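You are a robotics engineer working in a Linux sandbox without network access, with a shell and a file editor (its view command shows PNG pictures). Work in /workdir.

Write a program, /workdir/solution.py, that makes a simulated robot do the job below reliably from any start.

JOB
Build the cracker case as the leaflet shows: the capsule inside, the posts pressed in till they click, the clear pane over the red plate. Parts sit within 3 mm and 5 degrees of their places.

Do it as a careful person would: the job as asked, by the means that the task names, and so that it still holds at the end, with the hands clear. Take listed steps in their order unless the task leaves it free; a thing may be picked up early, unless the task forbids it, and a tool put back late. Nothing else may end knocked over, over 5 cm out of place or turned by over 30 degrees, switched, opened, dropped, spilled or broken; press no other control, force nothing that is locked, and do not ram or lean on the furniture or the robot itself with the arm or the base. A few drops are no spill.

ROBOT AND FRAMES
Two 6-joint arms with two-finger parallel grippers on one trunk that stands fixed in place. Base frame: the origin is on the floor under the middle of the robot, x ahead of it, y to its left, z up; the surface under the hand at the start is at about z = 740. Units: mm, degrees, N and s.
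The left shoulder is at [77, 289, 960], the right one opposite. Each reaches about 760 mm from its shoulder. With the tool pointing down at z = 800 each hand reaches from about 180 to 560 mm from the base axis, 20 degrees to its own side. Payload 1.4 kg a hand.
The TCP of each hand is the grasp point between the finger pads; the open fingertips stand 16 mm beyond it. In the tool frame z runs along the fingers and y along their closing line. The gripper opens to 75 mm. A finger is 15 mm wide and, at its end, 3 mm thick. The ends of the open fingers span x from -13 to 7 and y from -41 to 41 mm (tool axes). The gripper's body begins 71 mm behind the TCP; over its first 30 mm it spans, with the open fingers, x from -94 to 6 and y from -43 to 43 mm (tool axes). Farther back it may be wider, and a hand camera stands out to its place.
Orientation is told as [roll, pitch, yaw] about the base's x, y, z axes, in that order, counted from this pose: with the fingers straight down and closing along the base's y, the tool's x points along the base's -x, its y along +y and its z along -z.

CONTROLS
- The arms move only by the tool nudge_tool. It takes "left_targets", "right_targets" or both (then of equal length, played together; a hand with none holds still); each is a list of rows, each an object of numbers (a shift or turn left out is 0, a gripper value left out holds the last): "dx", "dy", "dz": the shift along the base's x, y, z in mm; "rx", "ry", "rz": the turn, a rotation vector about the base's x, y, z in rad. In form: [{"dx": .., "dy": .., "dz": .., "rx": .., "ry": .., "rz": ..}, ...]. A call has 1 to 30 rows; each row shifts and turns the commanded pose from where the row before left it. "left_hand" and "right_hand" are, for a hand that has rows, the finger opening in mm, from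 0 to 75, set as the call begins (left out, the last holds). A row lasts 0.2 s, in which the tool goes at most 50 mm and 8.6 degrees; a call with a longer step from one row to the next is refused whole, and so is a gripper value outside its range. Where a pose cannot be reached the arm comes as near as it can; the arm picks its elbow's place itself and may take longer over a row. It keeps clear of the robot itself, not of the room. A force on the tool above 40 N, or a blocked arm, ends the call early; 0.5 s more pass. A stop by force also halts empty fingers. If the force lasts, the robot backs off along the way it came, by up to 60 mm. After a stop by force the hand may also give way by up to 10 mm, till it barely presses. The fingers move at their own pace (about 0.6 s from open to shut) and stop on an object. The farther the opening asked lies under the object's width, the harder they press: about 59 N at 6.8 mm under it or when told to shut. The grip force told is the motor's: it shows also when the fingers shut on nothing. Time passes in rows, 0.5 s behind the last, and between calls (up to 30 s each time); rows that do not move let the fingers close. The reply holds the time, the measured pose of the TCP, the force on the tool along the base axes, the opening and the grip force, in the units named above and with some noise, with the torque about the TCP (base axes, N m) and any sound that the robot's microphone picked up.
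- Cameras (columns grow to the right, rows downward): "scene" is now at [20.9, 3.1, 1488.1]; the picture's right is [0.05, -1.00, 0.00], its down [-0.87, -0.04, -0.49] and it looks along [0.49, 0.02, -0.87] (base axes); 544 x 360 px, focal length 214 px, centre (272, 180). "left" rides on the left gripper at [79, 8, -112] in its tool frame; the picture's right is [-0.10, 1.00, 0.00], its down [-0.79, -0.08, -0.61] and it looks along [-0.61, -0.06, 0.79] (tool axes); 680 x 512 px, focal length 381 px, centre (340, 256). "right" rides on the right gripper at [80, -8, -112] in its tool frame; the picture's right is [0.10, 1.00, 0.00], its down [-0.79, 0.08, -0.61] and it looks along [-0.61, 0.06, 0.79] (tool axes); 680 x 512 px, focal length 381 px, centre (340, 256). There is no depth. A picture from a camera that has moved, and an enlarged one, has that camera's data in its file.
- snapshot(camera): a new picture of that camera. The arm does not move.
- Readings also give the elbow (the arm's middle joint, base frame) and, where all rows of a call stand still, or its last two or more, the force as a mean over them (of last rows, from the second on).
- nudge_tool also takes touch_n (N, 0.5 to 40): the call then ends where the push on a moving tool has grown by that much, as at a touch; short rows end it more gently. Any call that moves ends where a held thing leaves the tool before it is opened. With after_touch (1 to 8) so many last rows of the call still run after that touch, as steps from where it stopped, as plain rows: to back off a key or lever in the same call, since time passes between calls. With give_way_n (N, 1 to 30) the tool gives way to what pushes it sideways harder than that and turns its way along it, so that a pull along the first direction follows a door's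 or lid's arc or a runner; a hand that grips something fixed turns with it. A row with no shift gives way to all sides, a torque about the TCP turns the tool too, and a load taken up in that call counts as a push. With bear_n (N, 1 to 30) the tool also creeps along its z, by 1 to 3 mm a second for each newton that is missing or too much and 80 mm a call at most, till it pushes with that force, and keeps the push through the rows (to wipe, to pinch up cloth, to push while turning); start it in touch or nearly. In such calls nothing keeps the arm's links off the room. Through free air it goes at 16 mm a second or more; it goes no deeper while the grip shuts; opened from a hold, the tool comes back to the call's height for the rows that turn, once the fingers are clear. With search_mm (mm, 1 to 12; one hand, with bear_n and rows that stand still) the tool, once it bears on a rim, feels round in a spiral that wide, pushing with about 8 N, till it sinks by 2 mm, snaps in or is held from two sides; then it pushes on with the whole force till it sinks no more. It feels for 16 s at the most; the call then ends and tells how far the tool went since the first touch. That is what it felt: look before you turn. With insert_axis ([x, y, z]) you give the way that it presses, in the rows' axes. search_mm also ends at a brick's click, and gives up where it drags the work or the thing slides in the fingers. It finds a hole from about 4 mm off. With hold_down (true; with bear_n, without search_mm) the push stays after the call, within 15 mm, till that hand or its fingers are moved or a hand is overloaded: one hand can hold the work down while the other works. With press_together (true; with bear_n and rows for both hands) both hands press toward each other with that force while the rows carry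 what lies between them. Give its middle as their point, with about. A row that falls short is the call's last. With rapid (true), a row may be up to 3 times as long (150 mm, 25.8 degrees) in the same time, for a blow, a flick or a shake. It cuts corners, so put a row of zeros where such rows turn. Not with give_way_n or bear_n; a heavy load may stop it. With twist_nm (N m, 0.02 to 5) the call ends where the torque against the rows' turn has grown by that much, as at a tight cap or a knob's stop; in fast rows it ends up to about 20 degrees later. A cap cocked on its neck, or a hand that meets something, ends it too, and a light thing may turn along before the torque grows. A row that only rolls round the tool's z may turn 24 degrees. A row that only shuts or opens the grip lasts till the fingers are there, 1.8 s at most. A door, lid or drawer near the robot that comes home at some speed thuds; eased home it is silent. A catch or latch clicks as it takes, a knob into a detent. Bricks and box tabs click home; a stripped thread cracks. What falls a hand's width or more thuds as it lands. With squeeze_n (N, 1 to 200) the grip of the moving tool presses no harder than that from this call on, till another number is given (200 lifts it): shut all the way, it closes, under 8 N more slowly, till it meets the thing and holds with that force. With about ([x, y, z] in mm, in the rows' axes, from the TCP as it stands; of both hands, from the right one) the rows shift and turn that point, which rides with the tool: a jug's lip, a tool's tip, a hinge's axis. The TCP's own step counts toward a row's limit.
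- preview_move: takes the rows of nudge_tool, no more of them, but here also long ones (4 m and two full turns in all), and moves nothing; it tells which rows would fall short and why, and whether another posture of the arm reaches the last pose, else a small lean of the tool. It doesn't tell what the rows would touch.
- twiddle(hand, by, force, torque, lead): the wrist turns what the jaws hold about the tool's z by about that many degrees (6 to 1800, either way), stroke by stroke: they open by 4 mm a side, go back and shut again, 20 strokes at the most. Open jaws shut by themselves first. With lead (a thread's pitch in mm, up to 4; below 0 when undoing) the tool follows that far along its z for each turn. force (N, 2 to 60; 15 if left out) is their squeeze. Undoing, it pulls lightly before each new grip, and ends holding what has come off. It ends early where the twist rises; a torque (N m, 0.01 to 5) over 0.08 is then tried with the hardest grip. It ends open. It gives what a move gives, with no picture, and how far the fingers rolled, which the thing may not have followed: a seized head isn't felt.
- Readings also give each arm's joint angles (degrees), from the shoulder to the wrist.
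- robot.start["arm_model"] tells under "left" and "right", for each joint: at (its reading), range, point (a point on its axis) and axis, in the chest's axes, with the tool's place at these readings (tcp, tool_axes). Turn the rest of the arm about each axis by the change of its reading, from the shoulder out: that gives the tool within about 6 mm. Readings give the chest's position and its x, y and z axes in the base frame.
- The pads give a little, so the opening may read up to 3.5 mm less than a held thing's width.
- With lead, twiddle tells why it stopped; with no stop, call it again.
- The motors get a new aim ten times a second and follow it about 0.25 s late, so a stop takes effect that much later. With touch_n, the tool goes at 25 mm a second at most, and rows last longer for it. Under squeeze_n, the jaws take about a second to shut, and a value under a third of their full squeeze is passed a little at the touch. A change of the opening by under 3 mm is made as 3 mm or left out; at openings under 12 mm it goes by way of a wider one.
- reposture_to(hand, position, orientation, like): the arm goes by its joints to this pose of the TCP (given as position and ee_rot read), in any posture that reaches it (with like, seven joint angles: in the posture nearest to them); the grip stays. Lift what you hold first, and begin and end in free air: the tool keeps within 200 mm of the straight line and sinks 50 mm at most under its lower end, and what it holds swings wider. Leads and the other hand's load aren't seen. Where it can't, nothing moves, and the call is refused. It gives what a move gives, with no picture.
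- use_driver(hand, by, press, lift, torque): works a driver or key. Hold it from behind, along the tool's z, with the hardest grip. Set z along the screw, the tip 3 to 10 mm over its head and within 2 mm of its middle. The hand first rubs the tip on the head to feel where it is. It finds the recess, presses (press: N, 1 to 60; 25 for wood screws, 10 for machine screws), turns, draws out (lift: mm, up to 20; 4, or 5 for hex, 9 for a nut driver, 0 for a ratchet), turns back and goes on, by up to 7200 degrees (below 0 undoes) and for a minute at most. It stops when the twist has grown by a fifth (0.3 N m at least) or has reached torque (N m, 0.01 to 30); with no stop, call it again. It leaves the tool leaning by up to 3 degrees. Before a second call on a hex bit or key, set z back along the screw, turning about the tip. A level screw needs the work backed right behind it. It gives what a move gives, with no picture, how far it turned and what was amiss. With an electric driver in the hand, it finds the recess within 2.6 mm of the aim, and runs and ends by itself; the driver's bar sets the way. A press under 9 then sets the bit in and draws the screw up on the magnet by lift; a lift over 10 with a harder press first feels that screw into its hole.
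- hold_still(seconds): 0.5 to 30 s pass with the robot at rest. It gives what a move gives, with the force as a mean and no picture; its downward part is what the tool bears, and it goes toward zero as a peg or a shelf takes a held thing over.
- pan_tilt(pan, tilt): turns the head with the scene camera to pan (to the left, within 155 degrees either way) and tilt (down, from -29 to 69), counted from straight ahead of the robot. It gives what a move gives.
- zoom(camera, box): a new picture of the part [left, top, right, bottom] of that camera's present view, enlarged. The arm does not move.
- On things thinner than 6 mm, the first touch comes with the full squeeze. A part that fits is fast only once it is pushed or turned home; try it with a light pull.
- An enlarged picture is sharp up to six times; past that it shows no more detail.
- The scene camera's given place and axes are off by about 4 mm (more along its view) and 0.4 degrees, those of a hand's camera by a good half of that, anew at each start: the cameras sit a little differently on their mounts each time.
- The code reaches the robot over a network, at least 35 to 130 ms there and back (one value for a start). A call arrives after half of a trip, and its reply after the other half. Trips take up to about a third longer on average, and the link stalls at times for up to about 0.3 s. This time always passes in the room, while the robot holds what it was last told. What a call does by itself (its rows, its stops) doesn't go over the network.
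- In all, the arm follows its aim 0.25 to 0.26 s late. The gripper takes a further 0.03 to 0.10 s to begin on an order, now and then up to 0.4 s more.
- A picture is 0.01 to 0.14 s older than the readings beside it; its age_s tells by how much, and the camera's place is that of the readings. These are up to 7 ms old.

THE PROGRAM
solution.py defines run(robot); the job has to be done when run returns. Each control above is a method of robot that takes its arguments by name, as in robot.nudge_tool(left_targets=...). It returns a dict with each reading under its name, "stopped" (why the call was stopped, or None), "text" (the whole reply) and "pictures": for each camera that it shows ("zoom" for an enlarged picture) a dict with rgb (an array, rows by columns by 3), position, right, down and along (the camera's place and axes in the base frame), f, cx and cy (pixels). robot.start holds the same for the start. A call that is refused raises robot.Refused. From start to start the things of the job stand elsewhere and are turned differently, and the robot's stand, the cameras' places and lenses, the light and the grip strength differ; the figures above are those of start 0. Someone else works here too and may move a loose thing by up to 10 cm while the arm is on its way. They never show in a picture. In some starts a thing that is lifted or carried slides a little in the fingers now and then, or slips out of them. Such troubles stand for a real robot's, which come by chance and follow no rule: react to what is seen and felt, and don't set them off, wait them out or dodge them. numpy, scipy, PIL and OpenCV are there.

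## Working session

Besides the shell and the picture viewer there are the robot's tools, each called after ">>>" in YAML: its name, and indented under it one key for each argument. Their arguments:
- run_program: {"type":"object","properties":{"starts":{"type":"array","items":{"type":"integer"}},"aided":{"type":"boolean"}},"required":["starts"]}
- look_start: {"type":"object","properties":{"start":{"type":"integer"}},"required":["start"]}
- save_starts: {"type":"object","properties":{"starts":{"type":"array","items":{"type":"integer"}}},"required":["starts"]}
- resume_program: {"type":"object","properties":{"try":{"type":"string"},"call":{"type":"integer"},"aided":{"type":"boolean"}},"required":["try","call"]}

Start 0 reads:
time_s: 0.0
left_position: [313.5, 118.1, 964.2]
left_ee_rot: [0.2, -0.4, -0.1]
left_force: [-0.1, -0.2, -0.3]
left_ft_torque: [0.0, -0.01, -0.04]
left_gripper_width: 75.1
left_gripper_force: 0.1
left_joint angles: [31.6, 16.7, 0.0, 89.0, 74.2, 90.4, 31.5]
left_elbow: [141.0, 250.0, 1213.2]
right_position: [239.8, -488.2, 1019.5]
right_ee_rot: [-0.7, 0.2, -0.2]
right_force: [0.5, -0.6, -0.3]
right_ft_torque: [-0.02, -0.02, -0.01]
right_gripper_width: 75.1
right_gripper_force: 0.1
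right_joint angles: [-39.7, 4.7, 0.0, 90.7, 84.3, 90.6, -39.6]
right_elbow: [92.0, -327.1, 1222.9]
chest position: [0.1, 0.0, 959.9]
chest axes: [[1.0, 0.0, 0.0], [0.0, 1.0, 0.0], [0.0, 0.0, 1.0]]
head pan, tilt: [2.6, 60.3]
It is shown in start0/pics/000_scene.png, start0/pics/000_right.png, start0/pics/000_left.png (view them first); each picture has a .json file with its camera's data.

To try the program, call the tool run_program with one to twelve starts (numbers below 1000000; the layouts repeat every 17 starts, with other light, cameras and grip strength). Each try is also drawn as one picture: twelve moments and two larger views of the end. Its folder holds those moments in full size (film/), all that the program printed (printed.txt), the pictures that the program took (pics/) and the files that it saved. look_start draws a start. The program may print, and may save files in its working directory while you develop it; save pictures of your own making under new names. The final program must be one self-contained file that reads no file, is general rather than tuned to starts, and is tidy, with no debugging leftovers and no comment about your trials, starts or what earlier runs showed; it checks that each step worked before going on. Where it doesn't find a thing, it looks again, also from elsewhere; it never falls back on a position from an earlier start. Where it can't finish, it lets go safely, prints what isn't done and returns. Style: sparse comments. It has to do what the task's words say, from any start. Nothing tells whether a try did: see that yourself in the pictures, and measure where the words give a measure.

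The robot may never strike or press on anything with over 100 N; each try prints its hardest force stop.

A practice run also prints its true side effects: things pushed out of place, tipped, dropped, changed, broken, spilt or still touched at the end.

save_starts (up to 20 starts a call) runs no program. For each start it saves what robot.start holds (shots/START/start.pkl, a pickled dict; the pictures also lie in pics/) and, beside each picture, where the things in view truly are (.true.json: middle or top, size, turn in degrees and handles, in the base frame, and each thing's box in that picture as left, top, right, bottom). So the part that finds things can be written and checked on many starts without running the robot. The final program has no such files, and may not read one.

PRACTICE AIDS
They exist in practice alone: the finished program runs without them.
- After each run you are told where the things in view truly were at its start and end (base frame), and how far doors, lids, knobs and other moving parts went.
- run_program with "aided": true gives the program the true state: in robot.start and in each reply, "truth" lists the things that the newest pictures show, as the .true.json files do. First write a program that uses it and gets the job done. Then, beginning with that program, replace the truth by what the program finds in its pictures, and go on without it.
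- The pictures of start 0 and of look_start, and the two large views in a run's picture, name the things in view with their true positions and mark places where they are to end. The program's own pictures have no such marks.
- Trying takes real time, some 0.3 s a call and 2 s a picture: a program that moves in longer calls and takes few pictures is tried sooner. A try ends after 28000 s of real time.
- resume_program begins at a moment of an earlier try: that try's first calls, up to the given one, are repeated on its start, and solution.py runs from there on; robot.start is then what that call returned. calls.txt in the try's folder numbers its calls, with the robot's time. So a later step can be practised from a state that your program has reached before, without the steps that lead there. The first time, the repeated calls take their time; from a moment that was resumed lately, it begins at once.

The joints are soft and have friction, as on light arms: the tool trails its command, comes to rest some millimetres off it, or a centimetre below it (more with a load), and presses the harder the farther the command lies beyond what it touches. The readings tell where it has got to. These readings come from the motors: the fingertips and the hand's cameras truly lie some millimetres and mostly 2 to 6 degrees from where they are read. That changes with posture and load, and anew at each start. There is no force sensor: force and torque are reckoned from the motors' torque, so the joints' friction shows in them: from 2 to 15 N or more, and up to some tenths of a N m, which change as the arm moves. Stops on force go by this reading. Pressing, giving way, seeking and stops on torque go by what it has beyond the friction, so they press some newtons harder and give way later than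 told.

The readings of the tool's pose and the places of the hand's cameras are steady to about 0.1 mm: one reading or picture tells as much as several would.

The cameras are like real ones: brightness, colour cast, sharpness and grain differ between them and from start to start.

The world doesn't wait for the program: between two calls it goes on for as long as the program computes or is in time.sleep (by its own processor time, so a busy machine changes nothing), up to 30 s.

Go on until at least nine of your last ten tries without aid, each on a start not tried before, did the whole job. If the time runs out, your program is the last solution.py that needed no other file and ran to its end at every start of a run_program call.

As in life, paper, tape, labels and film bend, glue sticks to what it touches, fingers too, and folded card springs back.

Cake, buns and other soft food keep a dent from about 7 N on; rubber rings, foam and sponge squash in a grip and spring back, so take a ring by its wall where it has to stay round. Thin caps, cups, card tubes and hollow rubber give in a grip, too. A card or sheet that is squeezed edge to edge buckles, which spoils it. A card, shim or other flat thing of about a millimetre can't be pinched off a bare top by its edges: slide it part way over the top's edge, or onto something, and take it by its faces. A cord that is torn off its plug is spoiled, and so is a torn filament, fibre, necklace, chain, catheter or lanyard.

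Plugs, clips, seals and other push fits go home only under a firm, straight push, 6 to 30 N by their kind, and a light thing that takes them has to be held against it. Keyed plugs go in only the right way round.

```bash
cd /workdir; ls -laR . | head -50; cat start0/pics/*.json; nproc; free -g; python3 -c "import sys,cv2,scipy,numpy;print(sys.version,cv2.__version__,scipy.__version__,numpy.__version__)"
```

```text
.:
total 16
drwxr-xr-x  4 agent agent 4096 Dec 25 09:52 .
drwxr-xr-x 22 root  root  4096 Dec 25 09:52 ..
drwxr-xr-x  2 agent agent 4096 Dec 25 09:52 pics
drwxr-xr-x  3 agent agent 4096 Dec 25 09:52 start0

./pics:
total 8
drwxr-xr-x 2 agent agent 4096 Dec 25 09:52 .
drwxr-xr-x 4 agent agent 4096 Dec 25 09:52 ..

./start0:
total 12
drwxr-xr-x 3 agent agent 4096 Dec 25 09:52 .
drwxr-xr-x 4 agent agent 4096 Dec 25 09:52 ..
drwxr-xr-x 2 agent agent 4096 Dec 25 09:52 pics

./start0/pics:
total 1292
drwxr-xr-x 2 agent agent   4096 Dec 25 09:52 .
drwxr-xr-x 3 agent agent   4096 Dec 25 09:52 ..
-rw-r--r-- 1 agent agent    196 Jan  1  1970 000_left.json
-rw-r--r-- 1 agent agent 545041 Jan  1  1970 000_left.png
-rw-r--r-- 1 agent agent    196 Jan  1  1970 000_right.json
-rw-r--r-- 1 agent agent 446748 Jan  1  1970 000_right.png
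-rw-r--r-- 1 agent agent    190 Jan  1  1970 000_scene.json
-rw-r--r-- 1 agent agent 302470 Jan  1  1970 000_scene.png
{"position": [233.0, 125.7, 1075.8], "right": [0.1003, 0.9949, 0.0033], "down": [0.7827, -0.081, 0.6171], "along": [0.6142, -0.0594, -0.7869], "f": 381.0, "cx": 340.0, "cy": 256.0, "age_s": 0.016}{"position": [160.2, -494.5, 1132.0], "right": [-0.0929, 0.9956, -0.012], "down": [0.7888, 0.081, 0.6093], "along": [0.6075, 0.0472, -0.7929], "f": 381.0, "cx": 340.0, "cy": 256.0, "age_s": 0.031}{"position": [20.9, 3.1, 1488.1], "right": [0.0452, -0.999, 0.0], "down": [-0.868, -0.0393, -0.495], "along": [0.4945, 0.0224, -0.8689], "f": 214.3, "cx": 272.0, "cy": 180.0, "age_s": 0.043}2
               total        used        free      shared  buff/cache   available
Mem:               3           0           3           0           0           3
Swap:              0           0           0
3.13.15 (main, Aug  5 2026, 12:25:43) [GCC 15.3.0] 4.12.0 1.16.1 2.3.5
```

View /workdir/start0/pics/000_scene.png

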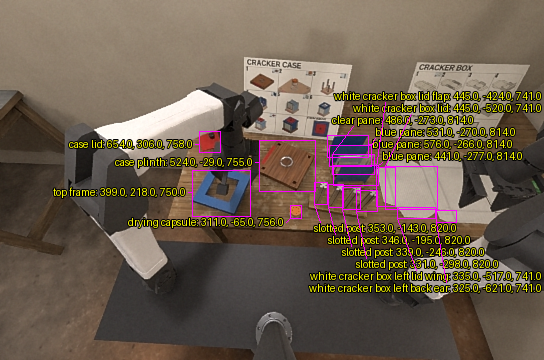

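View /workdir/start0/pics/000_right.png

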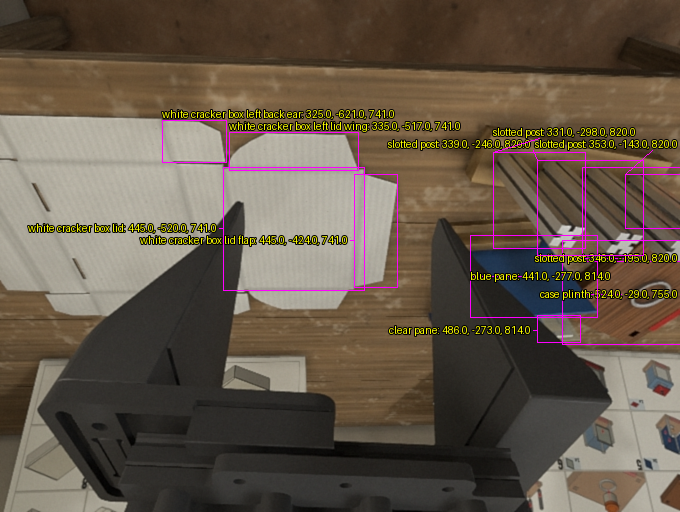

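View /workdir/start0/pics/000_left.png

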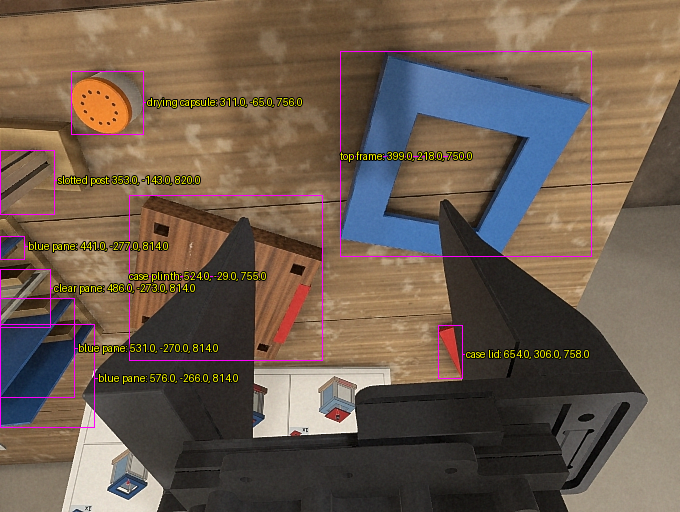

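>>> save_starts:
  starts: [0,1,2,3,4,5,6,7,8,9,10,11,12,13,14,15,16]

```text
shots/0: start.pkl, pics/000_scene.true.json, pics/000_right.true.json, pics/000_left.true.json
shots/1: start.pkl, pics/000_scene.true.json, pics/000_right.true.json, pics/000_left.true.json
shots/2: start.pkl, pics/000_scene.true.json, pics/000_right.true.json, pics/000_left.true.json
shots/3: start.pkl, pics/000_scene.true.json, pics/000_right.true.json, pics/000_left.true.json
shots/4: start.pkl, pics/000_scene.true.json, pics/000_right.true.json, pics/000_left.true.json
shots/5: start.pkl, pics/000_scene.true.json, pics/000_right.true.json, pics/000_left.true.json
shots/6: start.pkl, pics/000_scene.true.json, pics/000_right.true.json, pics/000_left.true.json
shots/7: start.pkl, pics/000_scene.true.json, pics/000_right.true.json, pics/000_left.true.json
shots/8: start.pkl, pics/000_scene.true.json, pics/000_right.true.json, pics/000_left.true.json
shots/9: start.pkl, pics/000_scene.true.json, pics/000_right.true.json, pics/000_left.true.json
shots/10: start.pkl, pics/000_scene.true.json, pics/000_right.true.json, pics/000_left.true.json
shots/11: start.pkl, pics/000_scene.true.json, pics/000_right.true.json, pics/000_left.true.json
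shots/12: start.pkl, pics/000_scene.true.json, pics/000_right.true.json, pics/000_left.true.json
shots/13: start.pkl, pics/000_scene.true.json, pics/000_right.true.json, pics/000_left.true.json
shots/14: start.pkl, pics/000_scene.true.json, pics/000_right.true.json, pics/000_left.true.json
shots/15: start.pkl, pics/000_scene.true.json, pics/000_right.true.json, pics/000_left.true.json
shots/16: start.pkl, pics/000_scene.true.json, pics/000_right.true.json, pics/000_left.true.json
```

```bash
cd /workdir; ls shots shots/0 shots/0/pics; cat shots/0/pics/*scene.true.json; python3 -c "
import pickle
d=pickle.load(open('shots/0/start.pkl','rb'))
for k,v in d.items():
    if k!='pictures': print(k,v)
"
```

```text
shots:
0
1
10
11
12
13
14
15
16
2
3
4
5
6
7
8
9

shots/0:
pics
start.pkl

shots/0/pics:
000_left.json
000_left.png
000_left.true.json
000_right.json
000_right.png
000_right.true.json
000_scene.json
000_scene.png
000_scene.true.json
{"time_s": 0.0, "things": [{"name": "case plinth", "centre": [524.0, -29.0, 755.0], "size": [180.0, 182.0, 31.0], "yaw": 154.0, "tilt": 0, "foot_top_z": [740.0, 771.0], "box": [259, 140, 315, 191]}, {"name": "blue pane", "centre": [576.0, -266.0, 814.0], "size": [128.0, 3.0, 128.0], "yaw": -85.0, "tilt": 0, "foot_top_z": [750.0, 878.0], "box": [327, 135, 368, 157]}, {"name": "blue pane", "centre": [441.0, -277.0, 814.0], "size": [128.0, 3.0, 128.0], "yaw": -85.0, "tilt": 0, "foot_top_z": [750.0, 878.0], "box": [333, 165, 378, 185]}, {"name": "blue pane", "centre": [531.0, -270.0, 814.0], "size": [128.0, 3.0, 128.0], "yaw": -85.0, "tilt": 0, "foot_top_z": [750.0, 878.0], "box": [329, 145, 371, 166]}, {"name": "clear pane", "centre": [486.0, -273.0, 814.0], "size": [128.0, 3.0, 128.0], "yaw": -85.0, "tilt": 0, "foot_top_z": [750.0, 878.0],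 "box": [332, 154, 374, 174]}, {"name": "drying capsule", "centre": [311.0, -65.0, 756.0], "size": [41.0, 41.0, 32.0], "yaw": 99.0, "tilt": 0, "foot_top_z": [740.0, 772.0], "box": [290, 205, 301, 218]}, {"name": "top frame", "centre": [399.0, 218.0, 750.0], "size": [172.0, 172.0, 20.0], "yaw": 164.0, "tilt": 0, "foot_top_z": [740.0, 760.0], "box": [192, 170, 250, 216]}, {"name": "case lid", "centre": [654.0, 306.0, 758.0], "size": [118.0, 118.0, 37.0], "yaw": -67.0, "tilt": 0, "foot_top_z": [740.0, 777.0], "box": [199, 131, 220, 152]}, {"name": "slotted post", "centre": [353.0, -143.0, 820.0], "size": [20.0, 20.0, 144.0], "yaw": -98.0, "tilt": 0, "foot_top_z": [748.0, 892.0], "box": [314, 182, 327, 204]}, {"name": "slotted post", "centre": [346.0, -195.0, 820.0], "size": [20.0, 20.0, 144.0], "yaw": -98.0, "tilt": 0, "foot_top_z": [748.0, 892.0], "box": [328, 184, 343, 207]}, {"name": "slotted post", "centre": [339.0, -246.0, 820.0], "size": [20.0, 20.0, 144.0], "yaw": -98.0, "tilt": 0, "foot_top_z": [748.0, 892.0], "box": [342, 187, 360, 209]}, {"name": "slotted post", "centre": [331.0, -298.0, 820.0], "size": [20.0, 20.0, 144.0], "yaw": -98.0, "tilt": 0, "foot_top_z": [748.0, 892.0], "box": [356, 190, 377, 211]}, {"name": "white cracker box left lid wing", "centre": [335.0, -517.0, 741.0], "handles": [[321.0, -506.0, 741.0]], "moves": "turns", "axis": [0.0, 1.0, 0.0], "pivot": [353.0, -520.0, 741.0], "now": 0.0, "shut_open": [90.0, 0.0], "box": [397, 207, 435, 218]}, {"name": "white cracker box left back ear", "centre": [325.0, -621.0, 741.0], "handles": [[334.0, -601.0, 741.0]], "moves": "turns", "axis": [1.0, 0.0, 0.0], "pivot": [324.0, -648.0, 741.0], "now": 0.0, "shut_open": [90.0, 0.0], "box": [436, 210, 456, 222]}, {"name": "white cracker box lid", "centre": [445.0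, -520.0, 741.0], "moves": "turns", "axis": [1.0, 0.0, 0.0], "pivot": [445.0, -597.0, 741.0], "now": 0.0, "shut_open": [90.0, 0.0], "box": [385, 166, 437, 209]}, {"name": "white cracker box lid flap", "centre": [445.0, -424.0, 741.0], "handles": [[445.0, -412.0, 741.0]], "moves": "turns", "axis": [1.0, 0.0, 0.0], "pivot": [445.0, -444.0, 741.0], "now": 0.0, "shut_open": [90.0, 0.0], "box": [376, 167, 395, 206]}]}stopped None
text time_s: 0.0
left_position: [313.5, 118.1, 964.2]
left_ee_rot: [0.2, -0.4, -0.1]
left_force: [-0.1, -0.2, -0.3]
left_ft_torque: [0.0, -0.01, -0.04]
left_gripper_width: 75.1
left_gripper_force: 0.1
left_joint angles: [31.6, 16.7, 0.0, 89.0, 74.2, 90.4, 31.5]
left_elbow: [141.0, 250.0, 1213.2]
right_position: [239.8, -488.2, 1019.5]
right_ee_rot: [-0.7, 0.2, -0.2]
right_force: [0.5, -0.6, -0.3]
right_ft_torque: [-0.02, -0.02, -0.01]
right_gripper_width: 75.1
right_gripper_force: 0.1
right_joint angles: [-39.7, 4.7, 0.0, 90.7, 84.3, 90.6, -39.6]
right_elbow: [92.0, -327.1, 1222.9]
chest position: [0.1, 0.0, 959.9]
chest axes: [[1.0, 0.0, 0.0], [0.0, 1.0, 0.0], [0.0, 0.0, 1.0]]
head pan, tilt: [2.6, 60.3]
time_s 0.0
left_position [313.5, 118.1, 964.2]
left_ee_rot [0.2, -0.4, -0.1]
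left_force [-0.1, -0.2, -0.3]
left_ft_torque [0.0, -0.01, -0.04]
left_gripper_width 75.1
left_gripper_force 0.1
left_joint angles [31.6, 16.7, 0.0, 89.0, 74.2, 90.4, 31.5]
left_elbow [141.0, 250.0, 1213.2]
right_position [239.8, -488.2, 1019.5]
right_ee_rot [-0.7, 0.2, -0.2]
right_force [0.5, -0.6, -0.3]
right_ft_torque [-0.02, -0.02, -0.01]
right_gripper_width 75.1
right_gripper_force 0.1
right_joint angles [-39.7, 4.7, 0.0, 90.7, 84.3, 90.6, -39.6]
right_elbow [92.0, -327.1, 1222.9]
chest position [0.1, 0.0, 959.9]
chest axes [[1.0, 0.0, 0.0], [0.0, 1.0, 0.0], [0.0, 0.0, 1.0]]
head pan, tilt [2.6, 60.3]
arm_model {'left': {'at': [31.61, 16.65, 0.0, 88.99, 74.15, 90.36, 31.55], 'range': [[-148.0, 173.0], [-88.0, 118.0], [0.0, 0.0], [2.0, 175.0], [-88.0, 88.0], [2.0, 178.0], [-118.0, 118.0]], 'point': [[60.0, 300.0, -40.9], [77.0, 289.5, 0.0], [77.0, 289.5, 0.0], [141.5, 249.8, 252.9], [356.2, 117.7, 244.6], [390.0, 96.9, 170.8], [356.6, 117.7, 135.3]], 'axis': [[0.0, 0.0, -1.0], [0.5241, 0.8517, 0.0], [0.0, 0.0, 0.0], [0.5241, 0.8517, 0.0], [0.5241, 0.8517, 0.0], [0.8517, -0.5241, 0.0036], [-0.0063, -0.0035, 1.0]], 'slides': [False, False, False, False, False, False, False], 'tcp': [313.5, 118.2, 4.1], 'tool_axes': [[-1.0, 0.0011, -0.0063], [0.001, 1.0, 0.0035], [0.0063, 0.0035, -1.0]]}, 'right': {'at': [-39.71, 4.72, 0.0, 90.72, 84.27, 90.61, -39.56], 'range': [[-148.0, 173.0], [-88.0, 118.0], [0.0, 0.0], [2.0, 175.0], [-88.0, 88.0], [2.0, 178.0], [-118.0, 118.0]], 'point': [[60.0, -300.0, -40.9], [75.4, -312.8, 0.0], [75.4, -312.8, 0.0], [92.1, -326.6, 263.1], [284.1, -486.1, 299.6], [314.8, -511.6, 225.8], [284.3, -486.8, 190.3]], 'axis': [[0.0, 0.0, 1.0], [0.6389, 0.7693, 0.0], [0.0, 0.0, 0.0], [0.6389, 0.7693, 0.0], [0.6389, 0.7693, 0.0], [-0.7693, 0.6389, -0.0051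], [-0.0028, -0.0114, -0.9999]], 'slides': [False, False, False, False, False, False, False], 'tcp': [239.9, -488.1, 59.5], 'tool_axes': [[-1.0, 0.0028, 0.0028], [0.0027, 0.9999, -0.0114], [-0.0028, -0.0114, -0.9999]]}}
```

```bash
cd /workdir; cat > montage.py <<'E'
import pickle,sys,cv2,numpy as np,json
ims=[]
for s in range(17):
    d=pickle.load(open(f'shots/{s}/start.pkl','rb'))
    im=d['pictures']['scene']['rgb'][:,:,::-1].copy()
    cv2.putText(im,str(s),(5,25),0,0.8,(0,255,255),2)
    ims.append(im)
    t=json.load(open(f'shots/{s}/pics/000_scene.true.json'))['things']
    print(s,d['left_position'],d['right_position'],d['head pan, tilt'],d['pictures']['scene']['position'],d['pictures']['scene']['f'],d['pictures']['left']['f'])
    for x in t:
        if 'size' in x: print('    ',x['name'],x['centre'],x['size'],x['yaw'],x['tilt'])
ims.append(ims[0]*0)
for k in range(2):
    cv2.imwrite(f'pics/m{k}.png',np.vstack([np.hstack(ims[k*9+r*3:k*9+r*3+3]) for r in range(3)]))
E
python3 montage.py
```

```text
0 [313.5, 118.1, 964.2] [239.8, -488.2, 1019.5] [2.6, 60.3] [  20.9    3.1 1488.1] 214.3 381.0
     case plinth [524.0, -29.0, 755.0] [180.0, 182.0, 31.0] 154.0 0
     blue pane [576.0, -266.0, 814.0] [128.0, 3.0, 128.0] -85.0 0
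     blue pane [441.0, -277.0, 814.0] [128.0, 3.0, 128.0] -85.0 0
     blue pane [531.0, -270.0, 814.0] [128.0, 3.0, 128.0] -85.0 0
     clear pane [486.0, -273.0, 814.0] [128.0, 3.0, 128.0] -85.0 0
     drying capsule [311.0, -65.0, 756.0] [41.0, 41.0, 32.0] 99.0 0
     top frame [399.0, 218.0, 750.0] [172.0, 172.0, 20.0] 164.0 0
     case lid [654.0, 306.0, 758.0] [118.0, 118.0, 37.0] -67.0 0
     slotted post [353.0, -143.0, 820.0] [20.0, 20.0, 144.0] -98.0 0
     slotted post [346.0, -195.0, 820.0] [20.0, 20.0, 144.0] -98.0 0
     slotted post [339.0, -246.0, 820.0] [20.0, 20.0, 144.0] -98.0 0
     slotted post [331.0, -298.0, 820.0] [20.0, 20.0, 144.0] -98.0 0
1 [311.0, 119.6, 964.8] [271.5, -455.3, 961.2] [-1.6, 60.5] [  20.7   -1.9 1487.9] 232.3 381.0
     case plinth [480.0, 73.0, 755.0] [180.0, 182.0, 31.0] 123.0 0
     blue pane [515.0, -188.0, 814.0] [128.0, 3.0, 128.0] -96.0 0
     blue pane [381.0, -174.0, 814.0] [128.0, 3.0, 128.0] -96.0 0
     blue pane [470.0, -184.0, 814.0] [128.0, 3.0, 128.0] -96.0 0
     clear pane [426.0, -179.0, 814.0] [128.0, 3.0, 128.0] -96.0 0
     drying capsule [267.0, -49.0, 756.0] [41.0, 41.0, 32.0] 70.0 0
     top frame [340.0, 306.0, 750.0] [172.0, 172.0, 20.0] -92.0 0
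     case lid [548.0, 325.0, 758.0] [118.0, 118.0, 37.0] 79.0 0
     slotted post [282.0, -121.0, 820.0] [20.0, 20.0, 144.0] -96.0 0
     slotted post [277.0, -173.0, 820.0] [20.0, 20.0, 144.0] -96.0 0
     slotted post [271.0, -225.0, 820.0] [20.0, 20.0, 144.0] -96.0 0
     slotted post [266.0, -277.0, 820.0] [20.0, 20.0, 144.0] -96.0 0
2 [315.1, 116.0, 964.2] [256.2, -473.6, 1014.2] [1.9, 52.9] [  29.     2.5 1497.3] 235.6 381.0
     case plinth [429.0, 35.0, 755.0] [180.0, 182.0, 31.0] 7.0 0
     blue pane [614.0, -299.0, 814.0] [128.0, 3.0, 128.0] -100.0 0
     blue pane [481.0, -275.0, 814.0] [128.0, 3.0, 128.0] -100.0 0
     blue pane [570.0, -291.0, 814.0] [128.0, 3.0, 128.0] -100.0 0
     clear pane [525.0, -283.0, 814.0] [128.0, 3.0, 128.0] -100.0 0
     drying capsule [521.0, -110.0, 756.0] [41.0, 41.0, 32.0] -163.0 0
     top frame [421.0, 277.0, 750.0] [172.0, 172.0, 20.0] -85.0 0
     case lid [691.0, 322.0, 758.0] [118.0, 118.0, 37.0] -161.0 0
     slotted post [373.0, -112.0, 820.0] [20.0, 20.0, 144.0] -93.0 0
     slotted post [370.0, -164.0, 820.0] [20.0, 20.0, 144.0] -93.0 0
     slotted post [367.0, -216.0, 820.0] [20.0, 20.0, 144.0] -93.0 0
     slotted post [364.0, -268.0, 820.0] [20.0, 20.0, 144.0] -93.0 0
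3 [270.1, 46.1, 964.5] [319.4, -231.1, 987.7] [8.0, 66.2] [  13.2    8.3 1481.7] 213.4 381.0
     case plinth [534.0, -98.0, 755.0] [180.0, 182.0, 31.0] 1.0 0
     blue pane [620.0, -331.0, 814.0] [128.0, 3.0, 128.0] -113.0 0
     blue pane [495.0, -279.0, 814.0] [128.0, 3.0, 128.0] -113.0 0
     blue pane [578.0, -313.0, 814.0] [128.0, 3.0, 128.0] -113.0 0
     clear pane [537.0, -296.0, 814.0] [128.0, 3.0, 128.0] -113.0 0
     drying capsule [346.0, -70.0, 756.0] [41.0, 41.0, 32.0] 81.0 0
     top frame [367.0, 135.0, 750.0] [172.0, 172.0, 20.0] 174.0 0
     case lid [653.0, 238.0, 758.0] [118.0, 118.0, 37.0] 48.0 0
     slotted post [321.0, -158.0, 820.0] [20.0, 20.0, 144.0] -76.0 0
     slotted post [334.0, -209.0, 820.0] [20.0, 20.0, 144.0] -76.0 0
     slotted post [346.0, -259.0, 820.0] [20.0, 20.0, 144.0] -76.0 0
     slotted post [359.0, -310.0, 820.0] [20.0, 20.0, 144.0] -76.0 0
     post holder [340.0, -234.0, 751.0] [210.0, 56.0, 22.0] -76.0 0
     pane holder [558.0, -305.0, 757.0] [120.0, 180.0, 34.0] -113.0 0
4 [271.9, 13.7, 965.6] [314.4, -237.7, 963.8] [-12.7, 57.7] [  22.2  -15.4 1491.3] 261.5 381.0
     case plinth [446.0, -100.0, 755.0] [180.0, 182.0, 31.0] -98.0 0
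     blue pane [598.0, -308.0, 814.0] [128.0, 3.0, 128.0] -78.0 0
     blue pane [466.0, -336.0, 814.0] [128.0, 3.0, 128.0] -78.0 0
     blue pane [554.0, -317.0, 814.0] [128.0, 3.0, 128.0] -78.0 0
     clear pane [510.0, -327.0, 814.0] [128.0, 3.0, 128.0] -78.0 0
     drying capsule [640.0, -56.0, 756.0] [41.0, 41.0, 32.0] -75.0 0
     top frame [419.0, 123.0, 750.0] [172.0, 172.0, 20.0] -93.0 0
     case lid [621.0, 181.0, 758.0] [118.0, 118.0, 37.0] -177.0 0
     slotted post [304.0, -247.0, 820.0] [20.0, 20.0, 144.0] -90.0 0
     slotted post [304.0, -299.0, 820.0] [20.0, 20.0, 144.0] -90.0 0
     slotted post [304.0, -351.0, 820.0] [20.0, 20.0, 144.0] -90.0 0
     slotted post [304.0, -403.0, 820.0] [20.0, 20.0, 144.0] -90.0 0
     post holder [304.0, -325.0, 751.0] [210.0, 56.0, 22.0] -90.0 0
     pane holder [532.0, -322.0, 757.0] [120.0, 180.0, 34.0] -78.0 0
5 [257.2, 95.6, 1020.8] [263.3, -465.9, 986.2] [4.3, 60.9] [  20.1    4.9 1487.4] 234.5 381.0
     case plinth [459.0, 31.0, 755.0] [180.0, 182.0, 31.0] 29.0 0
     blue pane [558.0, -215.0, 814.0] [128.0, 3.0, 128.0] -107.0 0
     blue pane [429.0, -177.0, 814.0] [128.0, 3.0, 128.0] -107.0 0
     blue pane [515.0, -202.0, 814.0] [128.0, 3.0, 128.0] -107.0 0
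     clear pane [472.0, -190.0, 814.0] [128.0, 3.0, 128.0] -107.0 0
     drying capsule [289.0, 11.0, 756.0] [41.0, 41.0, 32.0] 139.0 0
     top frame [322.0, 326.0, 750.0] [172.0, 172.0, 20.0] 98.0 0
     case lid [508.0, 364.0, 758.0] [118.0, 118.0, 37.0] -172.0 0
     slotted post [310.0, -146.0, 820.0] [20.0, 20.0, 144.0] -78.0 0
     slotted post [320.0, -197.0, 820.0] [20.0, 20.0, 144.0] -78.0 0
     slotted post [331.0, -248.0, 820.0] [20.0, 20.0, 144.0] -78.0 0
     slotted post [342.0, -299.0, 820.0] [20.0, 20.0, 144.0] -78.0 0
6 [324.1, 223.5, 995.6] [290.4, -426.2, 961.7] [13.3, 66.8] [  11.3   13.5 1481. ] 223.1 381.0
     case plinth [435.0, 135.0, 755.0] [180.0, 182.0, 31.0] 177.0 0
     blue pane [580.0, -180.0, 814.0] [128.0, 3.0, 128.0] -101.0 0
     blue pane [448.0, -154.0, 814.0] [128.0, 3.0, 128.0] -101.0 0
     blue pane [536.0, -171.0, 814.0] [128.0, 3.0, 128.0] -101.0 0
     clear pane [492.0, -163.0, 814.0] [128.0, 3.0, 128.0] -101.0 0
     drying capsule [553.0, -37.0, 756.0] [41.0, 41.0, 32.0] -91.0 0
     top frame [382.0, 351.0, 750.0] [172.0, 172.0, 20.0] -97.0 0
     case lid [560.0, 411.0, 758.0] [118.0, 118.0, 37.0] 174.0 0
     slotted post [325.0, -7.0, 820.0] [20.0, 20.0, 144.0] -82.0 0
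     slotted post [332.0, -58.0, 820.0] [20.0, 20.0, 144.0] -82.0 0
     slotted post [339.0, -110.0, 820.0] [20.0, 20.0, 144.0] -82.0 0
     slotted post [346.0, -161.0, 820.0] [20.0, 20.0, 144.0] -82.0 0
7 [272.7, 22.3, 964.8] [321.1, -338.1, 994.4] [-19.1, 63.4] [  13.7  -20.8 1484.6] 230.8 381.0
     case plinth [456.0, -104.0, 755.0] [180.0, 182.0, 31.0] 99.0 0
     blue pane [514.0, -291.0, 814.0] [128.0, 3.0, 128.0] -86.0 0
     blue pane [379.0, -301.0, 814.0] [128.0, 3.0, 128.0] -86.0 0
     blue pane [469.0, -294.0, 814.0] [128.0, 3.0, 128.0] -86.0 0
     clear pane [424.0, -298.0, 814.0] [128.0, 3.0, 128.0] -86.0 0
     drying capsule [275.0, -128.0, 756.0] [41.0, 41.0, 32.0] 166.0 0
     top frame [315.0, 173.0, 750.0] [172.0, 172.0, 20.0] -93.0 0
     case lid [605.0, 178.0, 758.0] [118.0, 118.0, 37.0] -98.0 0
     slotted post [298.0, -264.0, 820.0] [20.0, 20.0, 144.0] -103.0 0
     slotted post [286.0, -315.0, 820.0] [20.0, 20.0, 144.0] -103.0 0
     slotted post [275.0, -366.0, 820.0] [20.0, 20.0, 144.0] -103.0 0
     slotted post [263.0, -417.0, 820.0] [20.0, 20.0, 144.0] -103.0 0
     post holder [281.0, -340.0, 751.0] [210.0, 56.0, 22.0] -103.0 0
     pane holder [446.0, -296.0, 757.0] [120.0, 180.0, 34.0] -86.0 0
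8 [321.2, 97.0, 964.1] [228.9, -496.9, 1003.1] [-13.5, 58.9] [  20.6  -16.  1489.8] 210.6 381.0
     case plinth [457.0, -28.0, 755.0] [180.0, 182.0, 31.0] 176.0 0
     blue pane [624.0, -268.0, 814.0] [128.0, 3.0, 128.0] -85.0 0
     blue pane [489.0, -279.0, 814.0] [128.0, 3.0, 128.0] -85.0 0
     blue pane [579.0, -271.0, 814.0] [128.0, 3.0, 128.0] -85.0 0
     clear pane [534.0, -275.0, 814.0] [128.0, 3.0, 128.0] -85.0 0
     drying capsule [633.0, -53.0, 756.0] [41.0, 41.0, 32.0] 40.0 0
     top frame [387.0, 202.0, 750.0] [172.0, 172.0, 20.0] -89.0 0
     case lid [578.0, 255.0, 758.0] [118.0, 118.0, 37.0] 90.0 0
     slotted post [391.0, -252.0, 820.0] [20.0, 20.0, 144.0] -106.0 0
     slotted post [377.0, -302.0, 820.0] [20.0, 20.0, 144.0] -106.0 0
     slotted post [363.0, -352.0, 820.0] [20.0, 20.0, 144.0] -106.0 0
     slotted post [349.0, -402.0, 820.0] [20.0, 20.0, 144.0] -106.0 0
     post holder [370.0, -327.0, 751.0] [210.0, 56.0, 22.0] -106.0 0
9 [272.8, 23.6, 965.1] [202.4, -518.3, 996.6] [-7.4, 64.5] [  15.3   -7.9 1483.3] 222.3 381.0
     case plinth [512.0, -98.0, 755.0] [180.0, 182.0, 31.0] -79.0 0
     blue pane [556.0, -399.0, 814.0] [128.0, 3.0, 128.0] -111.0 0
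     blue pane [430.0, -350.0, 814.0] [128.0, 3.0, 128.0] -111.0 0
     blue pane [514.0, -382.0, 814.0] [128.0, 3.0, 128.0] -111.0 0
     clear pane [472.0, -366.0, 814.0] [128.0, 3.0, 128.0] -111.0 0
     drying capsule [576.0, 52.0, 756.0] [41.0, 41.0, 32.0] -23.0 0
     top frame [374.0, 124.0, 750.0] [172.0, 172.0, 20.0] -83.0 0
     case lid [654.0, 166.0, 758.0] [118.0, 118.0, 37.0] -96.0 0
     slotted post [321.0, -218.0, 820.0] [20.0, 20.0, 144.0] -89.0 0
     slotted post [322.0, -270.0, 820.0] [20.0, 20.0, 144.0] -89.0 0
     slotted post [323.0, -322.0, 820.0] [20.0, 20.0, 144.0] -89.0 0
     slotted post [325.0, -374.0, 820.0] [20.0, 20.0, 144.0] -89.0 0
     post holder [323.0, -296.0, 751.0] [210.0, 56.0, 22.0] -89.0 0
10 [271.2, 36.2, 964.2] [205.9, -515.3, 963.7] [-17.5, 59.2] [  19.   -20.5 1489.4] 225.6 381.0
     case plinth [548.0, -128.0, 755.0] [180.0, 182.0, 31.0] -6.0 0
     blue pane [622.0, -342.0, 814.0] [128.0, 3.0, 128.0] -64.0 0
     blue pane [501.0, -402.0, 814.0] [128.0, 3.0, 128.0] -64.0 0
     blue pane [582.0, -362.0, 814.0] [128.0, 3.0, 128.0] -64.0 0
     clear pane [542.0, -382.0, 814.0] [128.0, 3.0, 128.0] -64.0 0
     drying capsule [378.0, -81.0, 756.0] [41.0, 41.0, 32.0] -67.0 0
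     top frame [435.0, 172.0, 750.0] [172.0, 172.0, 20.0] -168.0 0
     case lid [630.0, 95.0, 758.0] [118.0, 118.0, 37.0] 156.0 0
     slotted post [373.0, -261.0, 820.0] [20.0, 20.0, 144.0] -88.0 0
     slotted post [375.0, -313.0, 820.0] [20.0, 20.0, 144.0] -88.0 0
     slotted post [377.0, -365.0, 820.0] [20.0, 20.0, 144.0] -88.0 0
     slotted post [379.0, -417.0, 820.0] [20.0, 20.0, 144.0] -88.0 0
     post holder [376.0, -339.0, 751.0] [210.0, 56.0, 22.0] -88.0 0
11 [300.3, 144.8, 964.1] [262.7, -464.2, 962.0] [11.4, 57.9] [  22.2   13.7 1490.9] 241.4 381.0
     case plinth [351.0, 48.0, 755.0] [180.0, 182.0, 31.0] -166.0 0
     blue pane [543.0, -225.0, 814.0] [128.0, 3.0, 128.0] -104.0 0
     blue pane [411.0, -193.0, 814.0] [128.0, 3.0, 128.0] -104.0 0
     blue pane [499.0, -214.0, 814.0] [128.0, 3.0, 128.0] -104.0 0
     clear pane [455.0, -204.0, 814.0] [128.0, 3.0, 128.0] -104.0 0
     drying capsule [550.0, -36.0, 756.0] [41.0, 41.0, 32.0] -137.0 0
     top frame [388.0, 282.0, 750.0] [172.0, 172.0, 20.0] -93.0 0
     case lid [581.0, 298.0, 758.0] [118.0, 118.0, 37.0] -74.0 0
     slotted post [299.0, -116.0, 820.0] [20.0, 20.0, 144.0] -89.0 0
     slotted post [300.0, -168.0, 820.0] [20.0, 20.0, 144.0] -89.0 0
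     slotted post [301.0, -220.0, 820.0] [20.0, 20.0, 144.0] -89.0 0
     slotted post [302.0, -272.0, 820.0] [20.0, 20.0, 144.0] -89.0 0
12 [321.5, 86.9, 965.1] [352.3, -263.3, 964.0] [-11.2, 59.0] [  21.2  -13.3 1489.7] 234.3 381.0
     case plinth [544.0, -53.0, 755.0] [180.0, 182.0, 31.0] 83.0 0
     blue pane [592.0, -329.0, 814.0] [128.0, 3.0, 128.0] -90.0 0
     blue pane [457.0, -328.0, 814.0] [128.0, 3.0, 128.0] -90.0 0
     blue pane [547.0, -329.0, 814.0] [128.0, 3.0, 128.0] -90.0 0
     clear pane [502.0, -329.0, 814.0] [128.0, 3.0, 128.0] -90.0 0
     drying capsule [365.0, -122.0, 756.0] [41.0, 41.0, 32.0] 170.0 0
     top frame [432.0, 231.0, 750.0] [172.0, 172.0, 20.0] -179.0 0
     case lid [722.0, 264.0, 758.0] [118.0, 118.0, 37.0] -88.0 0
     slotted post [353.0, -206.0, 820.0] [20.0, 20.0, 144.0] -79.0 0
     slotted post [363.0, -257.0, 820.0] [20.0, 20.0, 144.0] -79.0 0
     slotted post [373.0, -308.0, 820.0] [20.0, 20.0, 144.0] -79.0 0
     slotted post [382.0, -359.0, 820.0] [20.0, 20.0, 144.0] -79.0 0
     post holder [368.0, -282.0, 751.0] [210.0, 56.0, 22.0] -79.0 0
     pane holder [524.0, -329.0, 757.0] [120.0, 180.0, 34.0] -90.0 0
13 [248.5, 111.1, 1021.5] [276.8, -442.3, 1014.1] [4.2, 58.0] [  23.3    5.1 1490.9] 236.8 381.0
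     case plinth [449.0, 88.0, 755.0] [180.0, 182.0, 31.0] -85.0 0
     blue pane [625.0, -153.0, 814.0] [128.0, 3.0, 128.0] -99.0 0
     blue pane [492.0, -131.0, 814.0] [128.0, 3.0, 128.0] -99.0 0
     blue pane [581.0, -145.0, 814.0] [128.0, 3.0, 128.0] -99.0 0
     clear pane [536.0, -138.0, 814.0] [128.0, 3.0, 128.0] -99.0 0
     drying capsule [592.0, 151.0, 756.0] [41.0, 41.0, 32.0] 26.0 0
     top frame [377.0, 294.0, 750.0] [172.0, 172.0, 20.0] -87.0 0
     case lid [571.0, 278.0, 758.0] [118.0, 118.0, 37.0] 2.0 0
     slotted post [384.0, -58.0, 820.0] [20.0, 20.0, 144.0] -81.0 0
     slotted post [392.0, -110.0, 820.0] [20.0, 20.0, 144.0] -81.0 0
     slotted post [401.0, -161.0, 820.0] [20.0, 20.0, 144.0] -81.0 0
     slotted post [409.0, -212.0, 820.0] [20.0, 20.0, 144.0] -81.0 0
14 [265.1, 62.0, 989.7] [230.4, -495.7, 1003.6] [-8.5, 58.3] [  22.5  -10.2 1490.6] 233.2 381.0
     case plinth [475.0, -39.0, 755.0] [180.0, 182.0, 31.0] -89.0 0
     blue pane [598.0, -260.0, 814.0] [128.0, 3.0, 128.0] -81.0 0
     blue pane [465.0, -280.0, 814.0] [128.0, 3.0, 128.0] -81.0 0
     blue pane [554.0, -267.0, 814.0] [128.0, 3.0, 128.0] -81.0 0
     clear pane [509.0, -273.0, 814.0] [128.0, 3.0, 128.0] -81.0 0
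     drying capsule [320.0, -75.0, 756.0] [41.0, 41.0, 32.0] 8.0 0
     top frame [398.0, 204.0, 750.0] [172.0, 172.0, 20.0] -82.0 0
     case lid [617.0, 165.0, 758.0] [118.0, 118.0, 37.0] -148.0 0
     slotted post [363.0, -216.0, 820.0] [20.0, 20.0, 144.0] -96.0 0
     slotted post [358.0, -268.0, 820.0] [20.0, 20.0, 144.0] -96.0 0
     slotted post [352.0, -320.0, 820.0] [20.0, 20.0, 144.0] -96.0 0
     slotted post [347.0, -371.0, 820.0] [20.0, 20.0, 144.0] -96.0 0
     post holder [355.0, -294.0, 751.0] [210.0, 56.0, 22.0] -96.0 0
15 [263.1, 71.4, 984.9] [230.7, -500.8, 1002.4] [-8.6, 61.6] [  18.6   -9.7 1486.7] 276.4 381.0
     case plinth [479.0, -37.0, 755.0] [180.0, 182.0, 31.0] 64.0 0
     blue pane [525.0, -277.0, 814.0] [128.0, 3.0, 128.0] -106.0 0
     blue pane [395.0, -240.0, 814.0] [128.0, 3.0, 128.0] -106.0 0
     blue pane [482.0, -265.0, 814.0] [128.0, 3.0, 128.0] -106.0 0
     clear pane [438.0, -253.0, 814.0] [128.0, 3.0, 128.0] -106.0 0
     drying capsule [271.0, 34.0, 756.0] [41.0, 41.0, 32.0] 46.0 0
     top frame [353.0, 202.0, 750.0] [172.0, 172.0, 20.0] -9.0 0
     case lid [533.0, 175.0, 758.0] [118.0, 118.0, 37.0] -172.0 0
     slotted post [285.0, -197.0, 820.0] [20.0, 20.0, 144.0] -98.0 0
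     slotted post [277.0, -249.0, 820.0] [20.0, 20.0, 144.0] -98.0 0
     slotted post [270.0, -300.0, 820.0] [20.0, 20.0, 144.0] -98.0 0
     slotted post [263.0, -352.0, 820.0] [20.0, 20.0, 144.0] -98.0 0
16 [324.6, 224.2, 964.2] [311.7, -116.0, 964.2] [7.5, 62.1] [  18.3    8.4 1486. ] 229.6 381.0
     case plinth [452.0, 83.0, 755.0] [180.0, 182.0, 31.0] 103.0 0
     blue pane [534.0, -123.0, 814.0] [128.0, 3.0, 128.0] -86.0 0
     blue pane [400.0, -134.0, 814.0] [128.0, 3.0, 128.0] -86.0 0
     blue pane [490.0, -127.0, 814.0] [128.0, 3.0, 128.0] -86.0 0
     clear pane [445.0, -130.0, 814.0] [128.0, 3.0, 128.0] -86.0 0
     drying capsule [280.0, 135.0, 756.0] [41.0, 41.0, 32.0] -162.0 0
     top frame [321.0, 319.0, 750.0] [172.0, 172.0, 20.0] -97.0 0
     case lid [504.0, 379.0, 758.0] [118.0, 118.0, 37.0] -175.0 0
     slotted post [295.0, -86.0, 820.0] [20.0, 20.0, 144.0] -104.0 0
     slotted post [282.0, -136.0, 820.0] [20.0, 20.0, 144.0] -104.0 0
     slotted post [270.0, -187.0, 820.0] [20.0, 20.0, 144.0] -104.0 0
     slotted post [257.0, -237.0, 820.0] [20.0, 20.0, 144.0] -104.0 0
     post holder [276.0, -162.0, 751.0] [210.0, 56.0, 22.0] -104.0 0
     pane holder [467.0, -128.0, 757.0] [120.0, 180.0, 34.0] -86.0 0
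```

View /workdir/pics/m0.png

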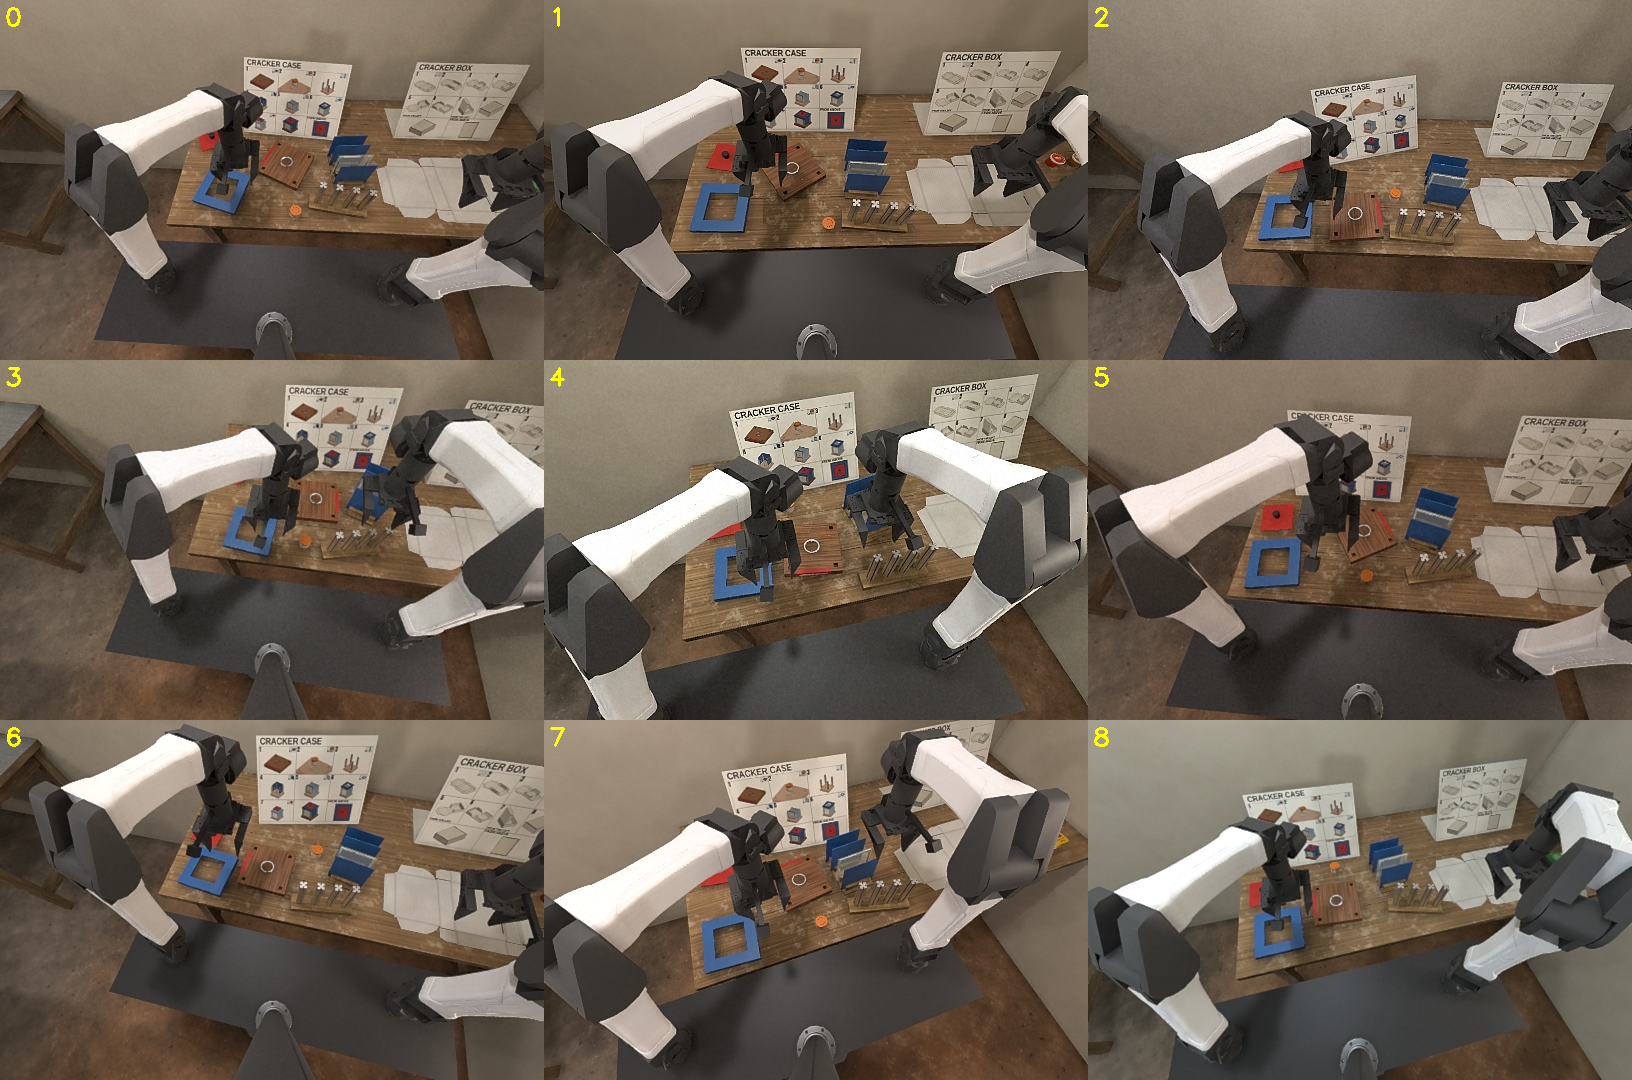

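View /workdir/pics/m1.png

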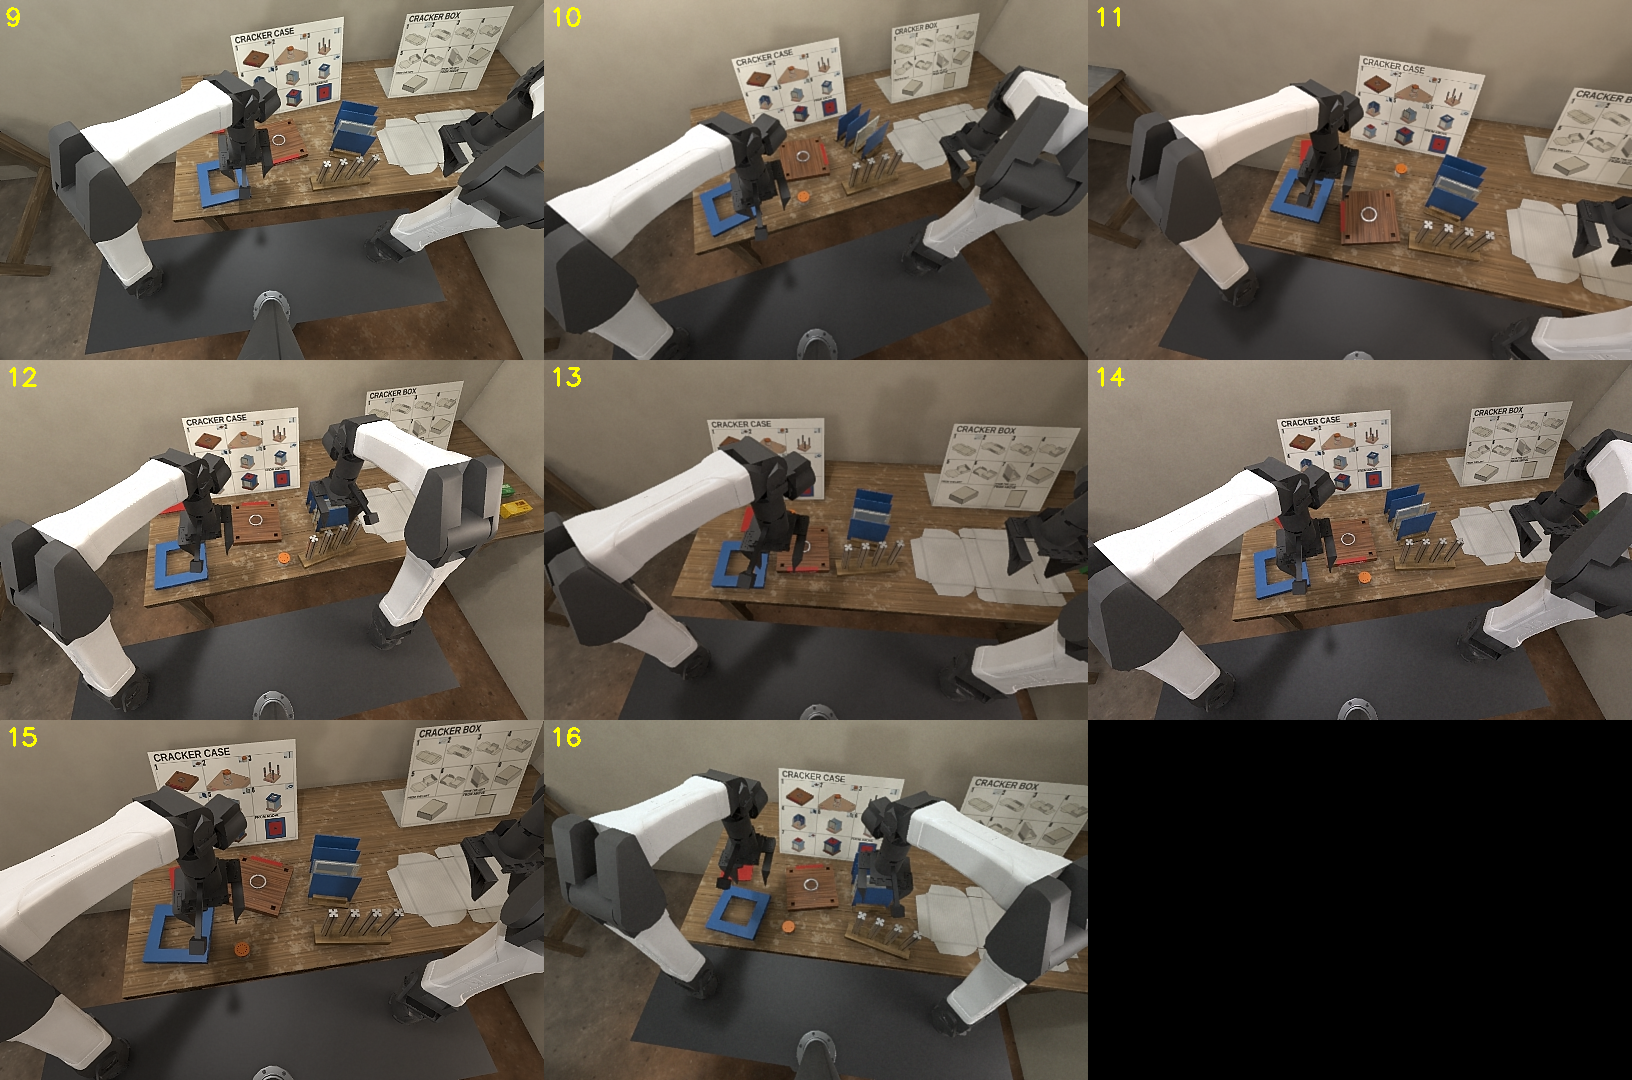

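```bash
cd /workdir; cat > solution.py <<'E'
import numpy as np, cv2
def run(robot):
    def z(cam,box,name):
        r=robot.zoom(camera=cam,box=box)
        p=r['pictures']['zoom']
        print(name,p['rgb'].shape,p['f'],p['cx'],p['cy'])
        cv2.imwrite(name+'.png',p['rgb'][:,:,::-1])
    z('scene',[250,10,386,110],'leaf')
    for i in range(3):
        for j in range(3):
            z('scene',[252+j*40,22+i*26,252+j*40+48,22+i*26+34],f'leaf{i}{j}')
    z('scene',[225,110,315,180],'plinth')
    z('scene',[315,100,405,165],'panes')
    z('scene',[285,150,375,210],'posts')
    z('scene',[160,110,250,185],'frame')
    print(robot.start['truth'])
E
```

```text
(no output)
```

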